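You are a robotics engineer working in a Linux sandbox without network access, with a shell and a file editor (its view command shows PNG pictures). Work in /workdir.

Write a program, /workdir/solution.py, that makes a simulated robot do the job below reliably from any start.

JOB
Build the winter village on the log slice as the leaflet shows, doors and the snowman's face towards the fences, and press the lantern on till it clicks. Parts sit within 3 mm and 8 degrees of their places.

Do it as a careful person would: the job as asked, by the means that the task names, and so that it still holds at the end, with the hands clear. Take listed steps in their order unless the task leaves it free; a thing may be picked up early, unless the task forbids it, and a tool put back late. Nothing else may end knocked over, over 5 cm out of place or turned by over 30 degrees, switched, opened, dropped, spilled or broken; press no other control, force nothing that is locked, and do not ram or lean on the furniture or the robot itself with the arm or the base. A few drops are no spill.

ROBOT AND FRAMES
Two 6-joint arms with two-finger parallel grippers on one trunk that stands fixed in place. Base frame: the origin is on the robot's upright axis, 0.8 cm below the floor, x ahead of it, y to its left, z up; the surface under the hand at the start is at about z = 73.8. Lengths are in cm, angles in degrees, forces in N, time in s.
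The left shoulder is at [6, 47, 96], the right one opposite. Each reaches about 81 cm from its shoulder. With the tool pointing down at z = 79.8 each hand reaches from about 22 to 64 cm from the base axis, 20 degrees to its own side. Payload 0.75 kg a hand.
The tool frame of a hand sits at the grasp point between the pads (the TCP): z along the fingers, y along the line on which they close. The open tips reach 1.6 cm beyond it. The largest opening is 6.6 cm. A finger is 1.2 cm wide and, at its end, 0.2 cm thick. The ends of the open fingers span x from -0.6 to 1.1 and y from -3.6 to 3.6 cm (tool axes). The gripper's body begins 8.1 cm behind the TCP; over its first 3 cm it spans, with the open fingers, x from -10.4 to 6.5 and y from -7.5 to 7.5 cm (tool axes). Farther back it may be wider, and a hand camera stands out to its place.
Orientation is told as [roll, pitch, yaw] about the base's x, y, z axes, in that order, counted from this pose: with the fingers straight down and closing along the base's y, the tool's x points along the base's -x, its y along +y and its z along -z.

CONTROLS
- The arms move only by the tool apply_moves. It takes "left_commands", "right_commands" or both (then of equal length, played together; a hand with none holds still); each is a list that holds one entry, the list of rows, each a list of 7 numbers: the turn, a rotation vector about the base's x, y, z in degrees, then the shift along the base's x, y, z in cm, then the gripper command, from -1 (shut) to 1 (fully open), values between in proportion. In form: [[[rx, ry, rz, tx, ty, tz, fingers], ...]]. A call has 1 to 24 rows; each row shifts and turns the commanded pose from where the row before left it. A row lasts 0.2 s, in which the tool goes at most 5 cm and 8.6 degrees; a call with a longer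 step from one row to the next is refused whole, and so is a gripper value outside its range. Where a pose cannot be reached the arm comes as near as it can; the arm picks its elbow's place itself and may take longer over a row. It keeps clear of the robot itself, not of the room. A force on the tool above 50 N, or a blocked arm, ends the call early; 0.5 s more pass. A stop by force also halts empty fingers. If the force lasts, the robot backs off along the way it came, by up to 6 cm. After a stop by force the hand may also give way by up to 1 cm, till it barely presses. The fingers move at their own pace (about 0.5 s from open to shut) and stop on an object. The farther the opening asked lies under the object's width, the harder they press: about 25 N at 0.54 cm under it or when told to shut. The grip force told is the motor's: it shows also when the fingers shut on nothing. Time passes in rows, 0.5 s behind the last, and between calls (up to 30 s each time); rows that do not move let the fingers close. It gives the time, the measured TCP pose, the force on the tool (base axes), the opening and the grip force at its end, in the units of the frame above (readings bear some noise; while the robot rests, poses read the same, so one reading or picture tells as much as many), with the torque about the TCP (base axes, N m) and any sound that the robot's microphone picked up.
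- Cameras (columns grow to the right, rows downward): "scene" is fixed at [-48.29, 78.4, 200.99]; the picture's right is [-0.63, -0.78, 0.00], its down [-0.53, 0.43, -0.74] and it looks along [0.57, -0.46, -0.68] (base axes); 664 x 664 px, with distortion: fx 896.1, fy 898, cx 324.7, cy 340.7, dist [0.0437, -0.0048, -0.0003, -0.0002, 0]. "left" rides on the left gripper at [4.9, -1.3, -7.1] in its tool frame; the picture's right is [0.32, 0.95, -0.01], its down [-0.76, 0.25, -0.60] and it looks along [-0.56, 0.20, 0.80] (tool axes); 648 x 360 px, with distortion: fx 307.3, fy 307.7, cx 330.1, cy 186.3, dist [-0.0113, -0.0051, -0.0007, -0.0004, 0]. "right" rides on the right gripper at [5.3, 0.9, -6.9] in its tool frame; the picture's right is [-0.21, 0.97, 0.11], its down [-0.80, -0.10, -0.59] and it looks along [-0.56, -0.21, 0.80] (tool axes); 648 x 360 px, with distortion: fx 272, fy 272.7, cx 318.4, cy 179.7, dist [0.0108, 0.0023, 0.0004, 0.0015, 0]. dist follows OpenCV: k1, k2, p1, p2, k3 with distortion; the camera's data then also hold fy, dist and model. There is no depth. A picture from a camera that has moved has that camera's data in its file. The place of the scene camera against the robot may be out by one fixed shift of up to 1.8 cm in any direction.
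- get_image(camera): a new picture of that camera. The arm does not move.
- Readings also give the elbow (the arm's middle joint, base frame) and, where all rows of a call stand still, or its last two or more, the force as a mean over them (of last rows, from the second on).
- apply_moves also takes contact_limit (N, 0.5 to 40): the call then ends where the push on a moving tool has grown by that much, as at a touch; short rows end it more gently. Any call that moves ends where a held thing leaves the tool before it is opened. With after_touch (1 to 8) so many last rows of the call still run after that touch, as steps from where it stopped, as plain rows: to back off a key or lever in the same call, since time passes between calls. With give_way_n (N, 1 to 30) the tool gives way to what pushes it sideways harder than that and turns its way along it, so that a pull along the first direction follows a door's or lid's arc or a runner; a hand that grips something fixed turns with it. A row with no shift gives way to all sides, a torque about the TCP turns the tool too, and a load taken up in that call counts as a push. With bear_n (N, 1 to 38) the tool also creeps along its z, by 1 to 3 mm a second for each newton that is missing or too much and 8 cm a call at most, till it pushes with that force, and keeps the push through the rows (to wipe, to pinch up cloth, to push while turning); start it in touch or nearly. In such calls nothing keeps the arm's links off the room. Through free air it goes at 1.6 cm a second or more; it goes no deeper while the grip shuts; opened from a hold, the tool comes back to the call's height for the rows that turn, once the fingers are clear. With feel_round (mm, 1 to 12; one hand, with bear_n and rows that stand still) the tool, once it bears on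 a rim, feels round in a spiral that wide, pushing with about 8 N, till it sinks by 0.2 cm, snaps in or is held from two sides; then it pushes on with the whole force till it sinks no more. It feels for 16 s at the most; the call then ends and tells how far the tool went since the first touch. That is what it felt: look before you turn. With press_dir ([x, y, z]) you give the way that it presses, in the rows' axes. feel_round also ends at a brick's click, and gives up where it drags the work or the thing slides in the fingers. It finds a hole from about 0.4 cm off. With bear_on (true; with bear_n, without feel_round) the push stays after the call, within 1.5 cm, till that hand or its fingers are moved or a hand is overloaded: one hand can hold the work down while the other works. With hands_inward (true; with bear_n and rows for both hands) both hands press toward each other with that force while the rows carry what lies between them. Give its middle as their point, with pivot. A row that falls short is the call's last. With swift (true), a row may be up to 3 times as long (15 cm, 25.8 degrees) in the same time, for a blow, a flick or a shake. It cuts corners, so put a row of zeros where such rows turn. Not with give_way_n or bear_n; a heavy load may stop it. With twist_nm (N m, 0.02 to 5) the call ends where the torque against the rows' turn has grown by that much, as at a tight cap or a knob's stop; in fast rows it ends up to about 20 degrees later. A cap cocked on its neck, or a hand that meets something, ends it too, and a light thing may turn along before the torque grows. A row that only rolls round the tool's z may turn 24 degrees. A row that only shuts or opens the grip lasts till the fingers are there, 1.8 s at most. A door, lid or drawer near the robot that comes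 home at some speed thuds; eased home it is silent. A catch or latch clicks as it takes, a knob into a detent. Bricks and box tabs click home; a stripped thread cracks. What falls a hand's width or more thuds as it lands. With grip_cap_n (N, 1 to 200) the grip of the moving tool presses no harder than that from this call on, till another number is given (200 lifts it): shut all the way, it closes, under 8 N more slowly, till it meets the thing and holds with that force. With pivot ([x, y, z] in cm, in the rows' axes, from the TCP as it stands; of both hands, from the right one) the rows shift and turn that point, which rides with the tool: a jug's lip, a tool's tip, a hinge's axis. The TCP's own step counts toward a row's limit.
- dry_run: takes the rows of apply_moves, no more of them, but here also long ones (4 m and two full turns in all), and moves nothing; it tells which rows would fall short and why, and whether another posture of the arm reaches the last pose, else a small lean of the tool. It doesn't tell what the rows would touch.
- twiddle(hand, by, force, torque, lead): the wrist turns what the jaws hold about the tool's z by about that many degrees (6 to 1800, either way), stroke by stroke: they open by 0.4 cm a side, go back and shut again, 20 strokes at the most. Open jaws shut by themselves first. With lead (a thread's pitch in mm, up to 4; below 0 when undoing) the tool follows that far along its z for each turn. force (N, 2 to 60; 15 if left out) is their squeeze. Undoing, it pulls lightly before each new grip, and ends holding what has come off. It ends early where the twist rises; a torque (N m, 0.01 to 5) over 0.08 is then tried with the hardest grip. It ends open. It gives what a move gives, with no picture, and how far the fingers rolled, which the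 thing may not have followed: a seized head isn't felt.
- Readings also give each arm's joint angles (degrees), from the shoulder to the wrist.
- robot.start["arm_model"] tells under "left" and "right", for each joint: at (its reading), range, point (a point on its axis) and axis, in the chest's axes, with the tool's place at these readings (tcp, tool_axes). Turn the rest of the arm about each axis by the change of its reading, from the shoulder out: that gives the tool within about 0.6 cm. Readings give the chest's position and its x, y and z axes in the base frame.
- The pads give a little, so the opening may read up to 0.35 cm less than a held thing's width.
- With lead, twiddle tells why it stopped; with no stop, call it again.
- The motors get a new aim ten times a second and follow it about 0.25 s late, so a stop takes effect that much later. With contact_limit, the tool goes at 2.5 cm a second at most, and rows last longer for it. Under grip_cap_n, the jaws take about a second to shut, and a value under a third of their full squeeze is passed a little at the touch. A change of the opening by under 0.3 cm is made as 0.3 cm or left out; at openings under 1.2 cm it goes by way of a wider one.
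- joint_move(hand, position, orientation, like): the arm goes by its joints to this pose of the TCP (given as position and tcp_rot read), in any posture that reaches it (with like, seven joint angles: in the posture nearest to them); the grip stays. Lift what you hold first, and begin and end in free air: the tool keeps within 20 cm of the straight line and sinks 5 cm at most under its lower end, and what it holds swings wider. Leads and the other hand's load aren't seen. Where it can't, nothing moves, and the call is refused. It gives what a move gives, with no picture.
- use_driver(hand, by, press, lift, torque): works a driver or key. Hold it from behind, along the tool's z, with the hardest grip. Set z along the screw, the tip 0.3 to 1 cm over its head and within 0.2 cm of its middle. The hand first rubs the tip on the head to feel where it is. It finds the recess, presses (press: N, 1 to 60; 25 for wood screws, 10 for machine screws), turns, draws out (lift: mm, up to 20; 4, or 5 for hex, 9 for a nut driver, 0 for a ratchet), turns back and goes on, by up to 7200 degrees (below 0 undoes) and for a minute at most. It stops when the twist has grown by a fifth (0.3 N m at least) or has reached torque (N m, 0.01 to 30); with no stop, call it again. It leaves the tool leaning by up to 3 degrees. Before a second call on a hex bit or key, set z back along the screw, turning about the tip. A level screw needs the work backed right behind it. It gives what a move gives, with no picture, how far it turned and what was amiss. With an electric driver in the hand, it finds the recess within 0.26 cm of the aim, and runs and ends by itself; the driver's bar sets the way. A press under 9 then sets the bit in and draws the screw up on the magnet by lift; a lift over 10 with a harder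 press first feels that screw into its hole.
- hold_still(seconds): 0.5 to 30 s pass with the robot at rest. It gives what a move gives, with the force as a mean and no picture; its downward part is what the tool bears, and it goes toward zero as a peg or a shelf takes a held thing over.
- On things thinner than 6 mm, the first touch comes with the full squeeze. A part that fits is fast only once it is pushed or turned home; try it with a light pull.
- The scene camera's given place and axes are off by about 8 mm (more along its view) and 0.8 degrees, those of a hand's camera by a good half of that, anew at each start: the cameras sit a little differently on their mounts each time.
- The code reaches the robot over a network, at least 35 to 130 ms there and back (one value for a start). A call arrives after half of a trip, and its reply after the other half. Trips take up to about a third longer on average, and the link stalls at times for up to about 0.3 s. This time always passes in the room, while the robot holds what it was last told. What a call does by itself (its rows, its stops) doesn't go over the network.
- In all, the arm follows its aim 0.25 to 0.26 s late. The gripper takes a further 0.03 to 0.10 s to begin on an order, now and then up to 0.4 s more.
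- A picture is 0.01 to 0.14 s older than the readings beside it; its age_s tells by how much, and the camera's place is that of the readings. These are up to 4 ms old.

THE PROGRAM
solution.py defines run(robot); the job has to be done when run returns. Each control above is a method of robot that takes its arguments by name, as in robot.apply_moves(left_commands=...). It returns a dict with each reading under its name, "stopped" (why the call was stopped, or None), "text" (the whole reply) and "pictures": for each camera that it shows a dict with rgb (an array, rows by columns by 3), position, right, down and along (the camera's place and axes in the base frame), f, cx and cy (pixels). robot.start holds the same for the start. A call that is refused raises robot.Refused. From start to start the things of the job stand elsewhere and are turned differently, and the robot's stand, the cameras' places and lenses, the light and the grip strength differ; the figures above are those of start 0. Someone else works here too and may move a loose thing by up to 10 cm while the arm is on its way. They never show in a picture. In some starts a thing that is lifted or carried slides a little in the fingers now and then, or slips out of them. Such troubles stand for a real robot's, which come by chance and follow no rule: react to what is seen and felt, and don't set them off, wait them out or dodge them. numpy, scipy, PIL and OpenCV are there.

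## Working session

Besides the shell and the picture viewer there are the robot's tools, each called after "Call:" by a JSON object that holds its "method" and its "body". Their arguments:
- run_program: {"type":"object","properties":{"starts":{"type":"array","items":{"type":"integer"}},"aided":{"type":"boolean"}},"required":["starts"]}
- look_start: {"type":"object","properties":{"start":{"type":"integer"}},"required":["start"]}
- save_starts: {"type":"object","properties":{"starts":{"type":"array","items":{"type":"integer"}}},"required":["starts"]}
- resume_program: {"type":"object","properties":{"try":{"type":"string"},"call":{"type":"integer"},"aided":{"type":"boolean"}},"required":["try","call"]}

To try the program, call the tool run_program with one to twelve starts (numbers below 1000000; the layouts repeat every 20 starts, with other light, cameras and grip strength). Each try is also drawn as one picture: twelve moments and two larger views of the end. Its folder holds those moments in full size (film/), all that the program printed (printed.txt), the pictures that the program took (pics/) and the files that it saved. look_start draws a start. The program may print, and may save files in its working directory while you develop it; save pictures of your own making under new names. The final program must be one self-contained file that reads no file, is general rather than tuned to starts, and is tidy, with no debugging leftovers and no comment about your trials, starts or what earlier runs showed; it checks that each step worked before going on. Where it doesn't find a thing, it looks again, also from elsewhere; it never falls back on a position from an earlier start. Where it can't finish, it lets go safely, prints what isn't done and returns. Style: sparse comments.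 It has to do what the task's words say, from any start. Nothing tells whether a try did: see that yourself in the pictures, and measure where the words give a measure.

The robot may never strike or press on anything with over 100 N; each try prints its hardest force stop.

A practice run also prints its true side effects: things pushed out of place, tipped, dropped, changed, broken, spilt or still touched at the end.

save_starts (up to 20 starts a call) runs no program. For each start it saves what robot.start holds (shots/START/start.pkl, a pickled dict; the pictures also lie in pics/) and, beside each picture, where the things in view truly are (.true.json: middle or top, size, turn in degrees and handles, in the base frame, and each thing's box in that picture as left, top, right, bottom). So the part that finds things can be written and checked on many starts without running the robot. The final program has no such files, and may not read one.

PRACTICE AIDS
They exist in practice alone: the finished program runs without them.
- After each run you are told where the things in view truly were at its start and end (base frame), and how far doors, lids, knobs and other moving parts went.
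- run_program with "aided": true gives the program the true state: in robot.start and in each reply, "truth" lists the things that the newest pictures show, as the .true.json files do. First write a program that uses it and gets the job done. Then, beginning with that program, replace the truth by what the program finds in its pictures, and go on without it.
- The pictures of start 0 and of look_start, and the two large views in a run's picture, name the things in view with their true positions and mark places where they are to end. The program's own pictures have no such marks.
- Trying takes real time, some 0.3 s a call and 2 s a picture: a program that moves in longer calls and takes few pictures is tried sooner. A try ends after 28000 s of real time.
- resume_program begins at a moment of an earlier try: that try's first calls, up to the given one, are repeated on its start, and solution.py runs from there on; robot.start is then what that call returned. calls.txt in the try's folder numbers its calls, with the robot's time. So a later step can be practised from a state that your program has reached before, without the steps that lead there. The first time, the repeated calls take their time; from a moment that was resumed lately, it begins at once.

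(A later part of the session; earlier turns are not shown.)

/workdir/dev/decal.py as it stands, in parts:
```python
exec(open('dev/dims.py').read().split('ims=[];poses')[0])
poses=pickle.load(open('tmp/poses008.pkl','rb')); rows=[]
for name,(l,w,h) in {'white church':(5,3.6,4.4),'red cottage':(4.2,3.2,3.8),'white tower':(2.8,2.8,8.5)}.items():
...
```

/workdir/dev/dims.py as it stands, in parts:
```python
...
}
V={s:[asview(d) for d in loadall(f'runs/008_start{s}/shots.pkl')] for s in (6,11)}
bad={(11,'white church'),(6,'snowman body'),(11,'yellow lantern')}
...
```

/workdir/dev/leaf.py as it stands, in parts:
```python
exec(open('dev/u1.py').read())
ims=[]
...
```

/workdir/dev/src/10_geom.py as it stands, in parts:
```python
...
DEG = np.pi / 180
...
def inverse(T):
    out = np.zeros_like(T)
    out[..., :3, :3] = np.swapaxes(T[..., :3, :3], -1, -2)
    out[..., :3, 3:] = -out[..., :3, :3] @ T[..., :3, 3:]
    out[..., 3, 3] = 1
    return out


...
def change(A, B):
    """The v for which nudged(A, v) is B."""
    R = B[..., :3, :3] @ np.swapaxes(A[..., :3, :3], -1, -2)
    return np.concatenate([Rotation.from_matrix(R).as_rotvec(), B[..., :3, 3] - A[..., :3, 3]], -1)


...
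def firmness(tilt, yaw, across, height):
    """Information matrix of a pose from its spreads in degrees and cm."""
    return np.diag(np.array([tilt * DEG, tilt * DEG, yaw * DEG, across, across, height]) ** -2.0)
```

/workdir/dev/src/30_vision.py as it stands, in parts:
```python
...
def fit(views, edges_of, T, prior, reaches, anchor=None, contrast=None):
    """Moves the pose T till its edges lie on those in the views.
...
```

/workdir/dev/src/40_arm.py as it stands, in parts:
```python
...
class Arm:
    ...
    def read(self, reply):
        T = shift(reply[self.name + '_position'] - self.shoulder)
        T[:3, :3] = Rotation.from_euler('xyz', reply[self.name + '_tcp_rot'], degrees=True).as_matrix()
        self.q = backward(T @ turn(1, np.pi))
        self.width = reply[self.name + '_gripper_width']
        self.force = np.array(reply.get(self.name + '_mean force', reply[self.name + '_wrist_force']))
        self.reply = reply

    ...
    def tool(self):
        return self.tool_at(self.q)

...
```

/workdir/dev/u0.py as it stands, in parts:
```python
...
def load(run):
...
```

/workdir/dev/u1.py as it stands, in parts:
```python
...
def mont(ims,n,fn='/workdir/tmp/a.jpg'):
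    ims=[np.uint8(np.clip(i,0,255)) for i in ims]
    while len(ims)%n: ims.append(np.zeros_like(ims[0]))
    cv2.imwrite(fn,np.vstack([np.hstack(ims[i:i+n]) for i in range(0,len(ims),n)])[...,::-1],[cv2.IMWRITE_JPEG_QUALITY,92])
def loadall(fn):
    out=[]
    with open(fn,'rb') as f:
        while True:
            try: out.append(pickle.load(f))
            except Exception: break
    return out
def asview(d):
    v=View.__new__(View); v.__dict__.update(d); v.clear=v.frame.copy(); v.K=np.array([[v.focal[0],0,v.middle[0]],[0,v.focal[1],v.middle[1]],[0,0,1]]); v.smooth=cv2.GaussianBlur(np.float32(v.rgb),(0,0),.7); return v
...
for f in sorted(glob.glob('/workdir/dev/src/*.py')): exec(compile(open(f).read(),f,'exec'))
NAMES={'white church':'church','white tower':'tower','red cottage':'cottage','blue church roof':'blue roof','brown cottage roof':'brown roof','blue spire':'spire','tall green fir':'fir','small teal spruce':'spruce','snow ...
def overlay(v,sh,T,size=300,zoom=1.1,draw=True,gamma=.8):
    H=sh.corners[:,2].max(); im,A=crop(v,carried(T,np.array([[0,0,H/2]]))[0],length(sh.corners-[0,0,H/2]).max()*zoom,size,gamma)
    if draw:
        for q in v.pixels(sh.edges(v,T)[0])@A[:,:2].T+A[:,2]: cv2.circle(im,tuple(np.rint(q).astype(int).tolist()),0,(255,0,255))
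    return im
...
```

View /workdir/tmp/a.jpg

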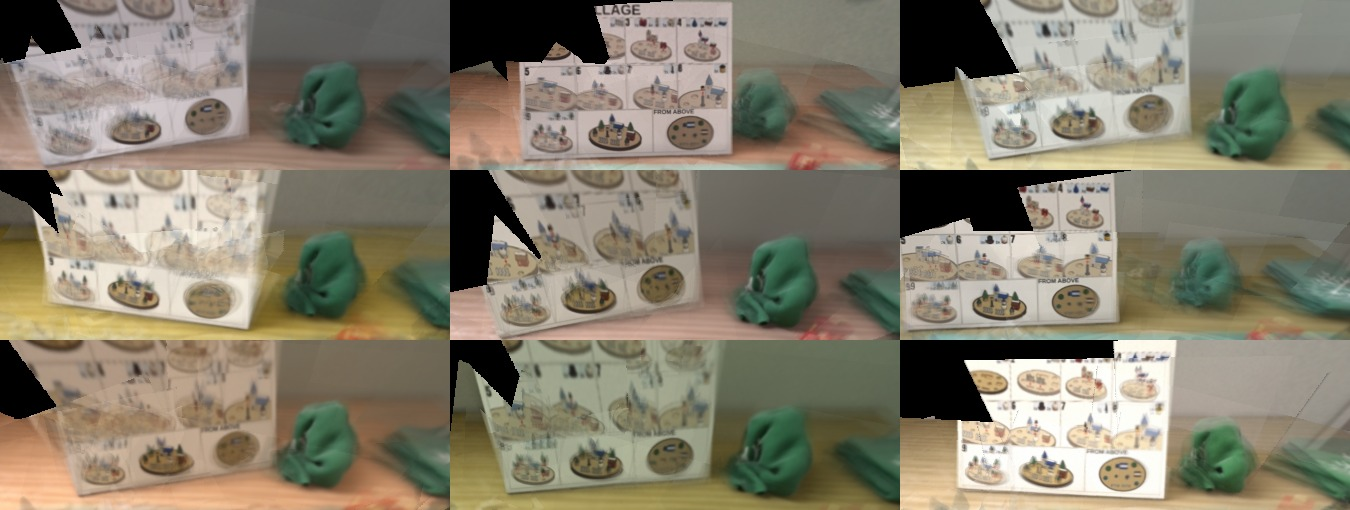

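```bash
cd /workdir && cat > dev/hold1.py <<'EOF'
exec(open('dev/u1.py').read())
poses=pickle.load(open('tmp/poses008.pkl','rb')); ims=[]
np.set_printoptions(precision=1)
for s in (6,11):
  A=loadall(f'runs/008_start{s}/shots.pkl')
  for name in NAMES:
    if (s,name) in {(11,'white church'),(6,'snowman body'),(11,'yellow lantern')}: continue
    V=[asview(d) for d in A if d['name']==name]; sh=SHAPES[NAMES[name]]; U=[v for v in V if v.tag in('mat','above','open')]
    T=fit(U,sh.edges,poses[s,name],firmness(.2,5,.3,.3),[4,3,2,2])[0]; out=[]; shut=[v for v in V if v.tag=='shut'][0]; H=inverse(shut.tool)@T
    for v in [v for v in V if v.tag in('open','shut','held')][:3]:
        P=T if v.tag!='held' else v.tool@H
        Q,_,met=fit([v],sh.edges,P,firmness(3,3,.3,.3),[10,8,6,4,3,2,2]); d=change(inverse(v.tool)@P,inverse(v.tool)@Q); out.append('%4.1f %4.1f |%4.1f %4.1f %4.1f m%.1f '%(*d[:2]/DEG,*d[3:]*10,met))
    if s==6: ims.append(overlay(v,sh,Q,214,1.25))
    print(s,'%-8s'%name[-8:],'z%4.1f'%(10*(T[2,3]-v.S[2,3]+2.4)),' // '.join(out))
mont(ims,7)
EOF
python3 dev/hold1.py
```

```text
6 e church z-0.7 -0.1  0.3 | 0.2  0.2  0.1 m0.8  // -0.4  0.4 | 0.1 -1.8  0.3 m0.8  // -0.5  0.4 | 0.0 -1.7  0.2 m0.8 
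6 te tower z-1.0 -0.2  0.0 |-0.3  0.0  0.6 m0.9  // -0.5  0.1 |-0.2 -1.0  0.6 m0.8  // -0.6  0.1 |-0.1 -0.9  0.5 m0.9 
6  cottage z-0.3 -0.6  0.2 |-0.0  0.3  0.2 m0.8  // -0.9  0.0 | 0.1 -0.2 -0.2 m0.7  // -0.5 -0.9 |-0.2 -0.6  0.0 m0.8 
6 rch roof z-0.6 -0.0  0.1 | 0.1 -0.1  0.1 m1.0  //  0.0  0.1 |-0.1 -1.0  0.2 m0.9  // -0.1  0.0 |-0.2 -1.1  0.2 m0.9 
6 age roof z 0.3  0.2  3.0 | 1.0 -0.2  0.9 m0.5  // -2.5  3.2 | 1.6  1.3  0.2 m0.5  //  0.3 -0.4 |-0.0  0.3  0.4 m0.9 
6 ue spire z-1.0 -0.2  0.4 | 0.4  0.0 -0.2 m0.8  //  0.5 -0.7 | 0.4 -0.8 -1.0 m0.8  //  0.4 -1.2 | 0.4 -0.7 -1.2 m0.8 
6 reen fir z 0.5  0.4 -0.4 | 1.2 -0.1 -2.3 m0.5  // -0.0 -0.6 |-0.0  0.6  0.7 m0.5  // -0.2 -1.2 | 0.6  0.6 -1.8 m0.6 
6 l spruce z 0.2  0.2  1.2 | 0.1  0.1  0.7 m0.5  //  1.0  0.8 | 0.1 -1.5  0.2 m0.5  //  0.2  0.6 | 0.1 -1.4  0.4 m0.5 
6 man head z 0.5 -0.1  0.5 | 0.2  0.0 -0.0 m0.8  //  0.5 -0.4 |-0.6 -1.9 -0.2 m0.7  //  0.1 -0.3 |-0.1 -1.9 -0.2 m0.7 
6 top hat  z 1.0  0.2 -0.1 |-0.6 -0.3  1.2 m0.9  // -0.1  0.1 |-0.9 -0.2  1.6 m0.9  //  0.4 -1.9 |-0.9 -0.2  1.2 m0.8 
6 amp post z-8.6  0.0 -0.4 |-0.0  0.0  0.0 m0.8  //  1.1 -0.3 |-0.1  0.2 -0.5 m0.7  //  1.2 -5.0 |-3.8  0.1  0.0 m0.8 
6 et fence z 0.9  0.2  0.1 | 0.0 -0.3  0.2 m0.7  //  0.8  0.2 | 0.4  0.1 -0.1 m0.7  //  0.4  0.1 | 0.4  0.3 -0.2 m0.7 
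6  lantern z-0.4  0.6 -2.1 |-1.5 -0.5  1.6 m0.9  //  1.0 -1.9 |-1.8  0.2  2.1 m0.9  //  1.5 -1.5 |-1.6  0.0  2.0 m0.8 
11 te tower z-1.1  0.3  0.1 | 0.0  0.1  0.5 m0.8  // -2.2  0.2 | 0.6 -0.4  0.0 m0.9  // -2.3  0.1 | 0.6 -0.3 -0.1 m0.9 
11  cottage z-0.2 -0.3  0.1 |-0.1  0.3  0.3 m0.9  //  0.0 -0.1 |-0.2  1.5  0.2 m0.8  // -0.1 -0.3 |-0.1  1.6 -0.1 m0.8 
11 rch roof z-0.3 -0.4  5.8 | 2.0  0.4  1.3 m0.5  // -0.8  5.5 | 2.1 -2.6  1.3 m0.5  // -0.0 -0.2 | 0.5 -3.0 -0.8 m1.0 
11 age roof z 0.3  0.3 -0.2 |-0.2 -0.2  0.0 m1.0  //  0.5 -0.1 |-0.1 -2.4  0.1 m1.0  //  0.7 -0.1 |-0.2 -2.6  0.2 m1.0 
11 ue spire z 0.2 -0.3 -0.9 | 0.7 -0.4 -1.5 m0.8  //  0.3  0.1 | 0.4 -0.4 -0.4 m0.7  // -0.0 -0.7 | 0.6 -0.5 -1.2 m0.7 
11 reen fir z 0.9  1.3  1.2 | 1.0 -1.1 -1.2 m0.5  // -0.0  0.5 | 1.0  0.9 -0.9 m0.6  // -1.5 -1.4 | 0.8  1.1 -0.8 m0.5 
11 l spruce z 1.0 -0.2 -0.8 | 1.4 -0.5 -3.1 m0.5  // -0.5  1.2 | 0.6  2.4  0.5 m0.5  // -0.5  1.3 | 0.5  2.5  0.6 m0.6 
11 man body z-0.0 -0.1  1.0 |-0.1 -0.2  0.5 m0.8  // -0.1  1.0 |-0.1 -1.5  0.4 m0.7  // -0.1  1.4 |-0.2 -1.6  0.7 m0.9 
11 man head z 0.4 -0.0 -0.2 | 0.1 -0.1 -0.3 m0.8  // -1.0  0.4 | 0.2 -1.8  0.4 m0.8  // -0.7  0.5 | 0.5 -1.8 -0.2 m0.7 
11 top hat  z 0.9  0.0  0.3 |-0.4 -0.1  0.7 m0.9  // -0.8  0.3 |-0.7  1.1  1.1 m0.8  // -0.1 -0.2 |-0.8  0.9  2.2 m0.9 
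11 amp post z-8.8 -0.2 -0.2 | 0.2  0.1 -0.4 m0.8  // -0.7 -0.6 | 0.5 -0.2 -1.5 m0.7  // -0.2 -4.7 |-3.2 -0.4  0.2 m0.7 
11 et fence z 0.5  0.2  0.4 | 0.7 -0.4 -0.6 m0.8  //  0.6  0.7 | 0.2  2.6  1.3 m0.6  //  0.4  0.7 | 0.3  2.8  0.9 m0.7 
```

View /workdir/tmp/a.jpg

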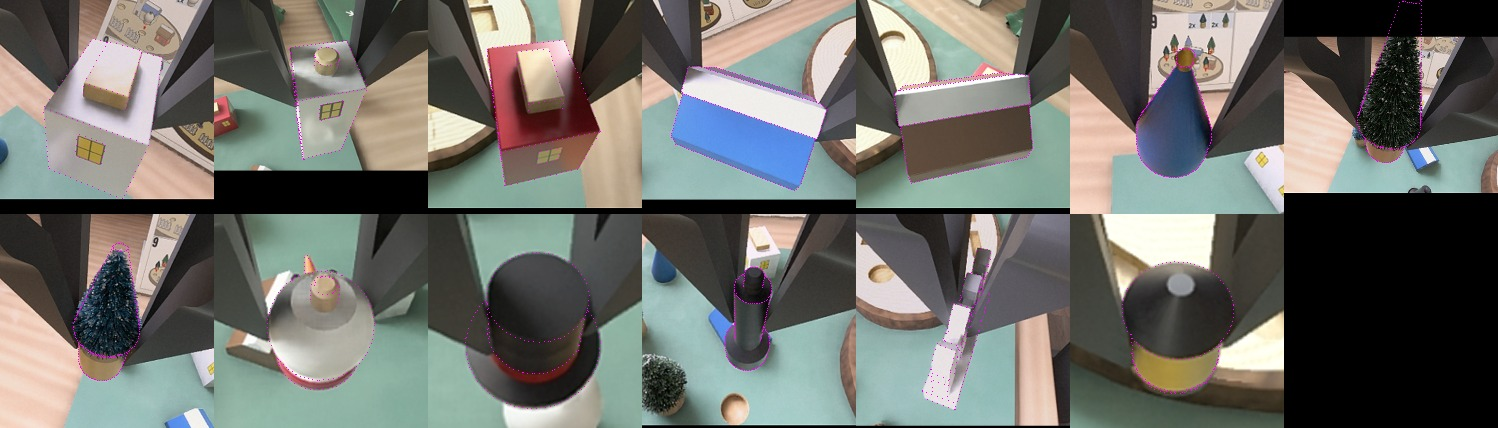

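```bash
cd /workdir && ls dev dev/src runs | head -100 && wc -l dev/src/*.py && cat dev/src/10_geom.py dev/src/20_shapes.py dev/src/25_parts.py
```

```text
dev:
base0.py
cal1.py
cal2.py
col1.py
decal.py
det1.py
det2.py
det3.py
dims.py
exp1.py
exp1r.py
exp2.py
fing0.py
fing1.py
fing2.py
fing3.py
fr0.py
fr1.py
fr2.py
hold1.py
kin0.py
kinfit0.py
leaf.py
logfit0.py
prep6.py
reach.py
rec.py
src
u0.py
u1.py

dev/src:
10_geom.py
20_shapes.py
25_parts.py
30_vision.py
35_find.py
40_arm.py

runs:
002_start1
003_start0
004_start11
004_start6
005_start11
005_start6
006_start0
006_start1
006_start11
006_start12
006_start14
006_start15
006_start18
006_start3
006_start4
006_start7
006_start8
006_start9
007_start11
007_start6
008_start11
008_start6
   94 dev/src/10_geom.py
   87 dev/src/20_shapes.py
   62 dev/src/25_parts.py
  216 dev/src/30_vision.py
  138 dev/src/35_find.py
  162 dev/src/40_arm.py
  759 total
"""Builds the winter village on the log slice.

The arms are calibrated against the slice, every part is found by fitting its shape to the hand
cameras' pictures, and each step of the leaflet is checked before the next one begins.
Lengths are in cm and angles in radians; poses are 4 x 4 matrices in the base frame.
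"""
import functools
import itertools

import cv2
import numpy as np
from scipy.spatial import ConvexHull
from scipy.spatial.transform import Rotation

DEG = np.pi / 180
UP = np.array([0.0, 0.0, 1.0])


# ---------------------------------------------------------------- geometry

def turn(axis, angle):
    angle = np.asarray(angle, float)
    i, j = (axis + 1) % 3, (axis + 2) % 3
    T = np.tile(np.eye(4), angle.shape + (1, 1))
    T[..., i, i] = T[..., j, j] = np.cos(angle)
    T[..., j, i] = np.sin(angle)
    T[..., i, j] = -T[..., j, i]
    return T


def shift(v):
    v = np.asarray(v, float)
    T = np.tile(np.eye(4), v.shape[:-1] + (1, 1))
    T[..., :3, 3] = v
    return T


def motion(v):
    """The pose with rotation vector v[:3] and position v[3:]."""
    v = np.asarray(v, float)
    T = shift(v[..., 3:])
    T[..., :3, :3] = Rotation.from_rotvec(v[..., :3]).as_matrix()
    return T


def inverse(T):
    out = np.zeros_like(T)
    out[..., :3, :3] = np.swapaxes(T[..., :3, :3], -1, -2)
    out[..., :3, 3:] = -out[..., :3, :3] @ T[..., :3, 3:]
    out[..., 3, 3] = 1
    return out


def nudged(T, v):
    """T turned about its own origin by v[:3] and shifted by v[3:], in the outer axes."""
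    out = motion(v)
    out[..., :3, :3] = out[..., :3, :3] @ T[..., :3, :3]
    out[..., :3, 3] += T[..., :3, 3]
    return out


def change(A, B):
    """The v for which nudged(A, v) is B."""
    R = B[..., :3, :3] @ np.swapaxes(A[..., :3, :3], -1, -2)
    return np.concatenate([Rotation.from_matrix(R).as_rotvec(), B[..., :3, 3] - A[..., :3, 3]], -1)


def carried(T, points):
    return points @ np.swapaxes(T[..., :3, :3], -1, -2) + T[..., None, :3, 3]


def length(v):
    return np.sqrt(np.sum(np.square(v), -1))


def unit(v):
    return v / (length(v)[..., None] + 1e-12)


def wrap(angle, period=2 * np.pi):
    return (angle + period / 2) % period - period / 2


def heading(T):
    return np.arctan2(T[..., 1, 0], T[..., 0, 0])


def grid(*axes):
    return np.stack(np.meshgrid(*axes, indexing='ij'), -1).reshape(-1, len(axes)).astype(float)


def firmness(tilt, yaw, across, height):
    """Information matrix of a pose from its spreads in degrees and cm."""
    return np.diag(np.array([tilt * DEG, tilt * DEG, yaw * DEG, across, across, height]) ** -2.0)


# ---------------------------------------------------------------- shapes

class Solid:
    """A convex piece of one colour."""

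    def __init__(self, paint, corners):
        corners = np.array(corners, float)
        hull = ConvexHull(corners)
        self.paint, self.corners, self.triangles = paint, corners[hull.vertices], corners[hull.simplices]
        self.normals = hull.equations[:, :3]
        self.planes = np.unique(hull.equations.round(5), axis=0)
        face, slot = np.nonzero(hull.neighbors > np.arange(len(hull.neighbors))[:, None])
        sides = hull.equations[np.c_[face, hull.neighbors[face, slot]]]
        bent = np.sum(sides[:, 0, :3] * sides[:, 1, :3], 1) < 0.9995
        self.sides = sides[bent]
        self.ends = corners[hull.simplices[face[:, None], (slot[:, None] + [1, 2]) % 3]][bent]


def box(paint, long, wide, low, high, x=0.0, y=0.0):
    return Solid(paint, grid([x - long / 2, x + long / 2], [y - wide / 2, y + wide / 2], [low, high]))


def lathe(paint, *profile, sides=28):
    """A round solid from (diameter, height) pairs."""
    angles = np.arange(sides) * 2 * np.pi / sides
    return Solid(paint, [[.502 * d * np.cos(a), .502 * d * np.sin(a), z] for d, z in profile for a in angles])


def globe(paint, across, middle, low, high, sides=28):
    """A ball, cut off at two heights."""
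    angles = np.linspace(*np.arcsin(np.clip(np.subtract([low, high], middle) * 2 / across, -.99, .99)), sides // 3 + 2)
    return lathe(paint, *zip(1.003 * across * np.cos(angles), middle + across / 2 * np.sin(angles)), sides=sides)


class Shape:
    """A union of solids."""

    def __init__(self, *solids):
        self.solids = solids
        self.corners, self.planes, self.sides, self.ends = (
            np.concatenate([getattr(solid, name) for solid in solids]) for name in ('corners', 'planes', 'sides', 'ends'))
        self.firsts = np.cumsum([0] + [len(solid.planes) for solid in solids[:-1]])
        self.sharp = np.sum(self.sides[:, 0, :3] * self.sides[:, 1, :3], 1) < 0.6
        self.low, self.high = self.corners.min(0), self.corners.max(0)
        self.middle = self.high[2] / 2 * UP
        self.skin, self.normals, self.paints = self.surface(1500)

    def surface(self, count):
        """Points scattered over the surface, with their normals and paints."""
        triangles = np.concatenate([solid.triangles for solid in self.solids])
        normals = np.concatenate([solid.normals for solid in self.solids])
        paints = np.concatenate([[solid.paint] * len(solid.normals) for solid in self.solids])
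        areas = length(np.cross(triangles[:, 1] - triangles[:, 0], triangles[:, 2] - triangles[:, 0]))
        random = np.random.default_rng(0)
        index = random.choice(len(areas), count, p=areas / areas.sum())
        points = np.einsum('nk,nkj->nj', random.dirichlet(np.ones(3), count), triangles[index])
        outer = self.distance(points) > -0.002
        return points[outer], normals[index][outer], paints[index][outer]

    def distance(self, points):
        """Roughly how far points lie outside."""
        return np.maximum.reduceat(points @ self.planes[:, :3].T + self.planes[:, 3], self.firsts, -1).min(-1)

    def hides(self, eye, points, skin=0.015):
        start = self.planes @ np.r_[eye, 1] + skin
        slope = (points - eye) @ self.planes[:, :3].T + 1e-12
        share = -start / slope
        enter = np.maximum.reduceat(np.where(slope < 0, share, 0), self.firsts, 1)
        leave = np.minimum.reduceat(np.where(slope > 0, share, 1), self.firsts, 1)
        return np.any(enter < np.minimum(leave, 1), 1)

    def edges(self, view, T, creases=True):
        """Points spread over the edges in view, with their directions and the outward sides."""
        eye = carried(inverse(T), view.pose[None, :3, 3])[0]
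        front = self.sides @ np.r_[eye, 1] > 0
        chosen = (front[:, 0] != front[:, 1]) | (self.sharp & front[:, 0] & creases)
        ends, outward = self.ends[chosen], self.sides[chosen, :, :3].sum(1)
        pixels = np.clip(view.pixels(carried(T, ends)), -200, 900)
        run = np.r_[0, np.cumsum(length(pixels[:, 1] - pixels[:, 0]) + 1e-6)]
        at = np.interp(np.arange(1, run[-1], max(2, run[-1] / 300)), run, np.arange(len(run)))
        index = at.astype(int)
        along = ends[index, 1] - ends[index, 0]
        points = ends[index, 0] + (at - index)[:, None] * along
        seen = ~self.hides(eye, points)
        return carried(T, points[seen]), unit(along[seen]) @ T[:3, :3].T, outward[index][seen] @ T[:3, :3].T


# ---------------------------------------------------------------- the kit

def house(paint, long, wide, high, tenon, door, windows):
    """Door and windows are (wall, place along it, width, bottom, top); wall 0 faces -y."""
    solids = [box(paint, long, wide, 0, high), tenon]
    for colour, (wall, x, across, low, top) in [('door', door)] + [('window', window) for window in windows]:
        pane = box(colour, across, 0.1, low, top, x, 0.045 - (long if wall % 2 else wide) / 2)
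        solids.append(Solid(colour, carried(turn(2, wall * np.pi / 2), pane.corners)))
    return Shape(*solids)


def gable(paint, long, *profile):
    return Solid(paint, [[x * long / 2, y * wide / 2, z] for wide, z in profile for x in (-1, 1) for y in (-1, 1)])


def roof(paint, long, wide):
    return Shape(gable(paint, long, (wide, 0), (wide, .9), (.36 * wide, 2.25)),
                 gable('white', long + .11, (.38 * wide, 2.25), (.02, 3.05)))


def tree(paint, foot, crown, low, high):
    return Shape(lathe('wood', (foot - .16, 0), (foot, .1), (foot, 2.55)), lathe(paint, (crown, low), (.15 * crown, high)))


def picket(x):
    return Solid('white', carried(shift([x, 0, 0]) @ turn(2, np.pi / 2), gable('white', .6, (.84, .9), (.84, 3.8), (0, 4.3)).corners))


def face():
    nose = lathe('carrot', (.44, 1.1), (.08, 2.0), sides=8).corners
    eye = globe('black', .24, 0, -1, 1, sides=8).corners
    return [Solid('carrot', carried(shift(1.45 * UP) @ turn(0, np.pi / 2), nose)),
            Solid('black', eye + [-.42, -1.08, 1.85]), Solid('black', eye + [.42, -1.08, 1.85])]


SHAPES = {
    'fence': Shape(box('white', 5.6, 1.4, 0, 1), box('white', 5.6, .56, 2.7, 3.3), *map(picket, (-2.31, -.77, .77, 2.31))),
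    'cottage': house('red', 4.19, 3.19, 3.8, box('wood', 2.18, 1.18, 3.7, 4.5), (0, .82, 1.05, .68, 2.8),
                     [(wall, x, .78, 1.82, 3.08) for wall, x in ((0, -1.23), (1, 0), (2, -1.23), (2, 1.23), (3, 0))]),
    'church': house('white', 4.99, 3.59, 4.4, box('wood', 2.95, 1.57, 4.3, 5.1), (0, 0, 1.1, .65, 2.85),
                    [(wall, x, .95, 2, 3.55) for wall in (0, 2) for x in (-1.47, 1.47)]
                    + [(wall, 0, 1.05, 2.15, 3.65) for wall in (1, 3)]),
    'tower': house('white', 2.8, 2.8, 8.5, lathe('wood', (1, 8.4), (1, 9.2)), (0, 0, 1.1, .62, 2.7),
                   [(wall, 0, 1.05, 6.25, 7.8) for wall in range(4)]),
    'spire': Shape(lathe('blue', (2.88, 0), (2.88, 1.1), (.28, 4.52)), globe('yellow', .54, 4.7, 4.4, 5, sides=8)),
    'brown roof': roof('brown', 4.8, 4),
    'blue roof': roof('blue', 5.6, 4.4),
    'snowman body': Shape(lathe('white', (2.45, 0), (2.59, .1), (2.59, 1.6)), globe('white', 3.5, 2.37, 1.1, 4),
                          lathe('wood', (.8, 3.9), (.8, 4.6), (.65, 4.7))),
    'snowman head': Shape(lathe('red', (2, 0), (2.18, .1), (2.18, .42), (2, .52)), globe('white', 2.5, 1.4, .4, 2.48),
                          lathe('white', (2, .4), (2, .8)), lathe('wood', (.6, 2.4), (.6, 2.97), (.45, 3.07)), *face()),
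    'hat': Shape(lathe('black', (2.3, 0), (2.41, .07), (2.41, .16), (2.3, .22)), lathe('red', (1.63, .1), (1.63, .6)),
                 lathe('black', (1.56, .2), (1.63, 1.78))),
    'lamp post': Shape(lathe('black', (1.96, 0), (2.11, .1), (2.11, 1.2), (1.2, 1.6)), lathe('black', (1.2, 1), (1.2, 5.82)),
                       lathe('black', (.6, 5.7), (.6, 6.5), (.4, 6.6))),
    'lantern': Shape(lathe('black', (1.45, 0), (1.6, .08), (1.6, .2)), lathe('yellow', (1.57, .1), (1.57, 1.73)),
                     lathe('black', (1.82, 1.72), (.2, 2.52))),
    'spruce': tree('teal', 2.42, 2.85, 3.05, 6.8),
    'fir': tree('fir', 3.02, 3.8, 3.35, 8.85),
}
```

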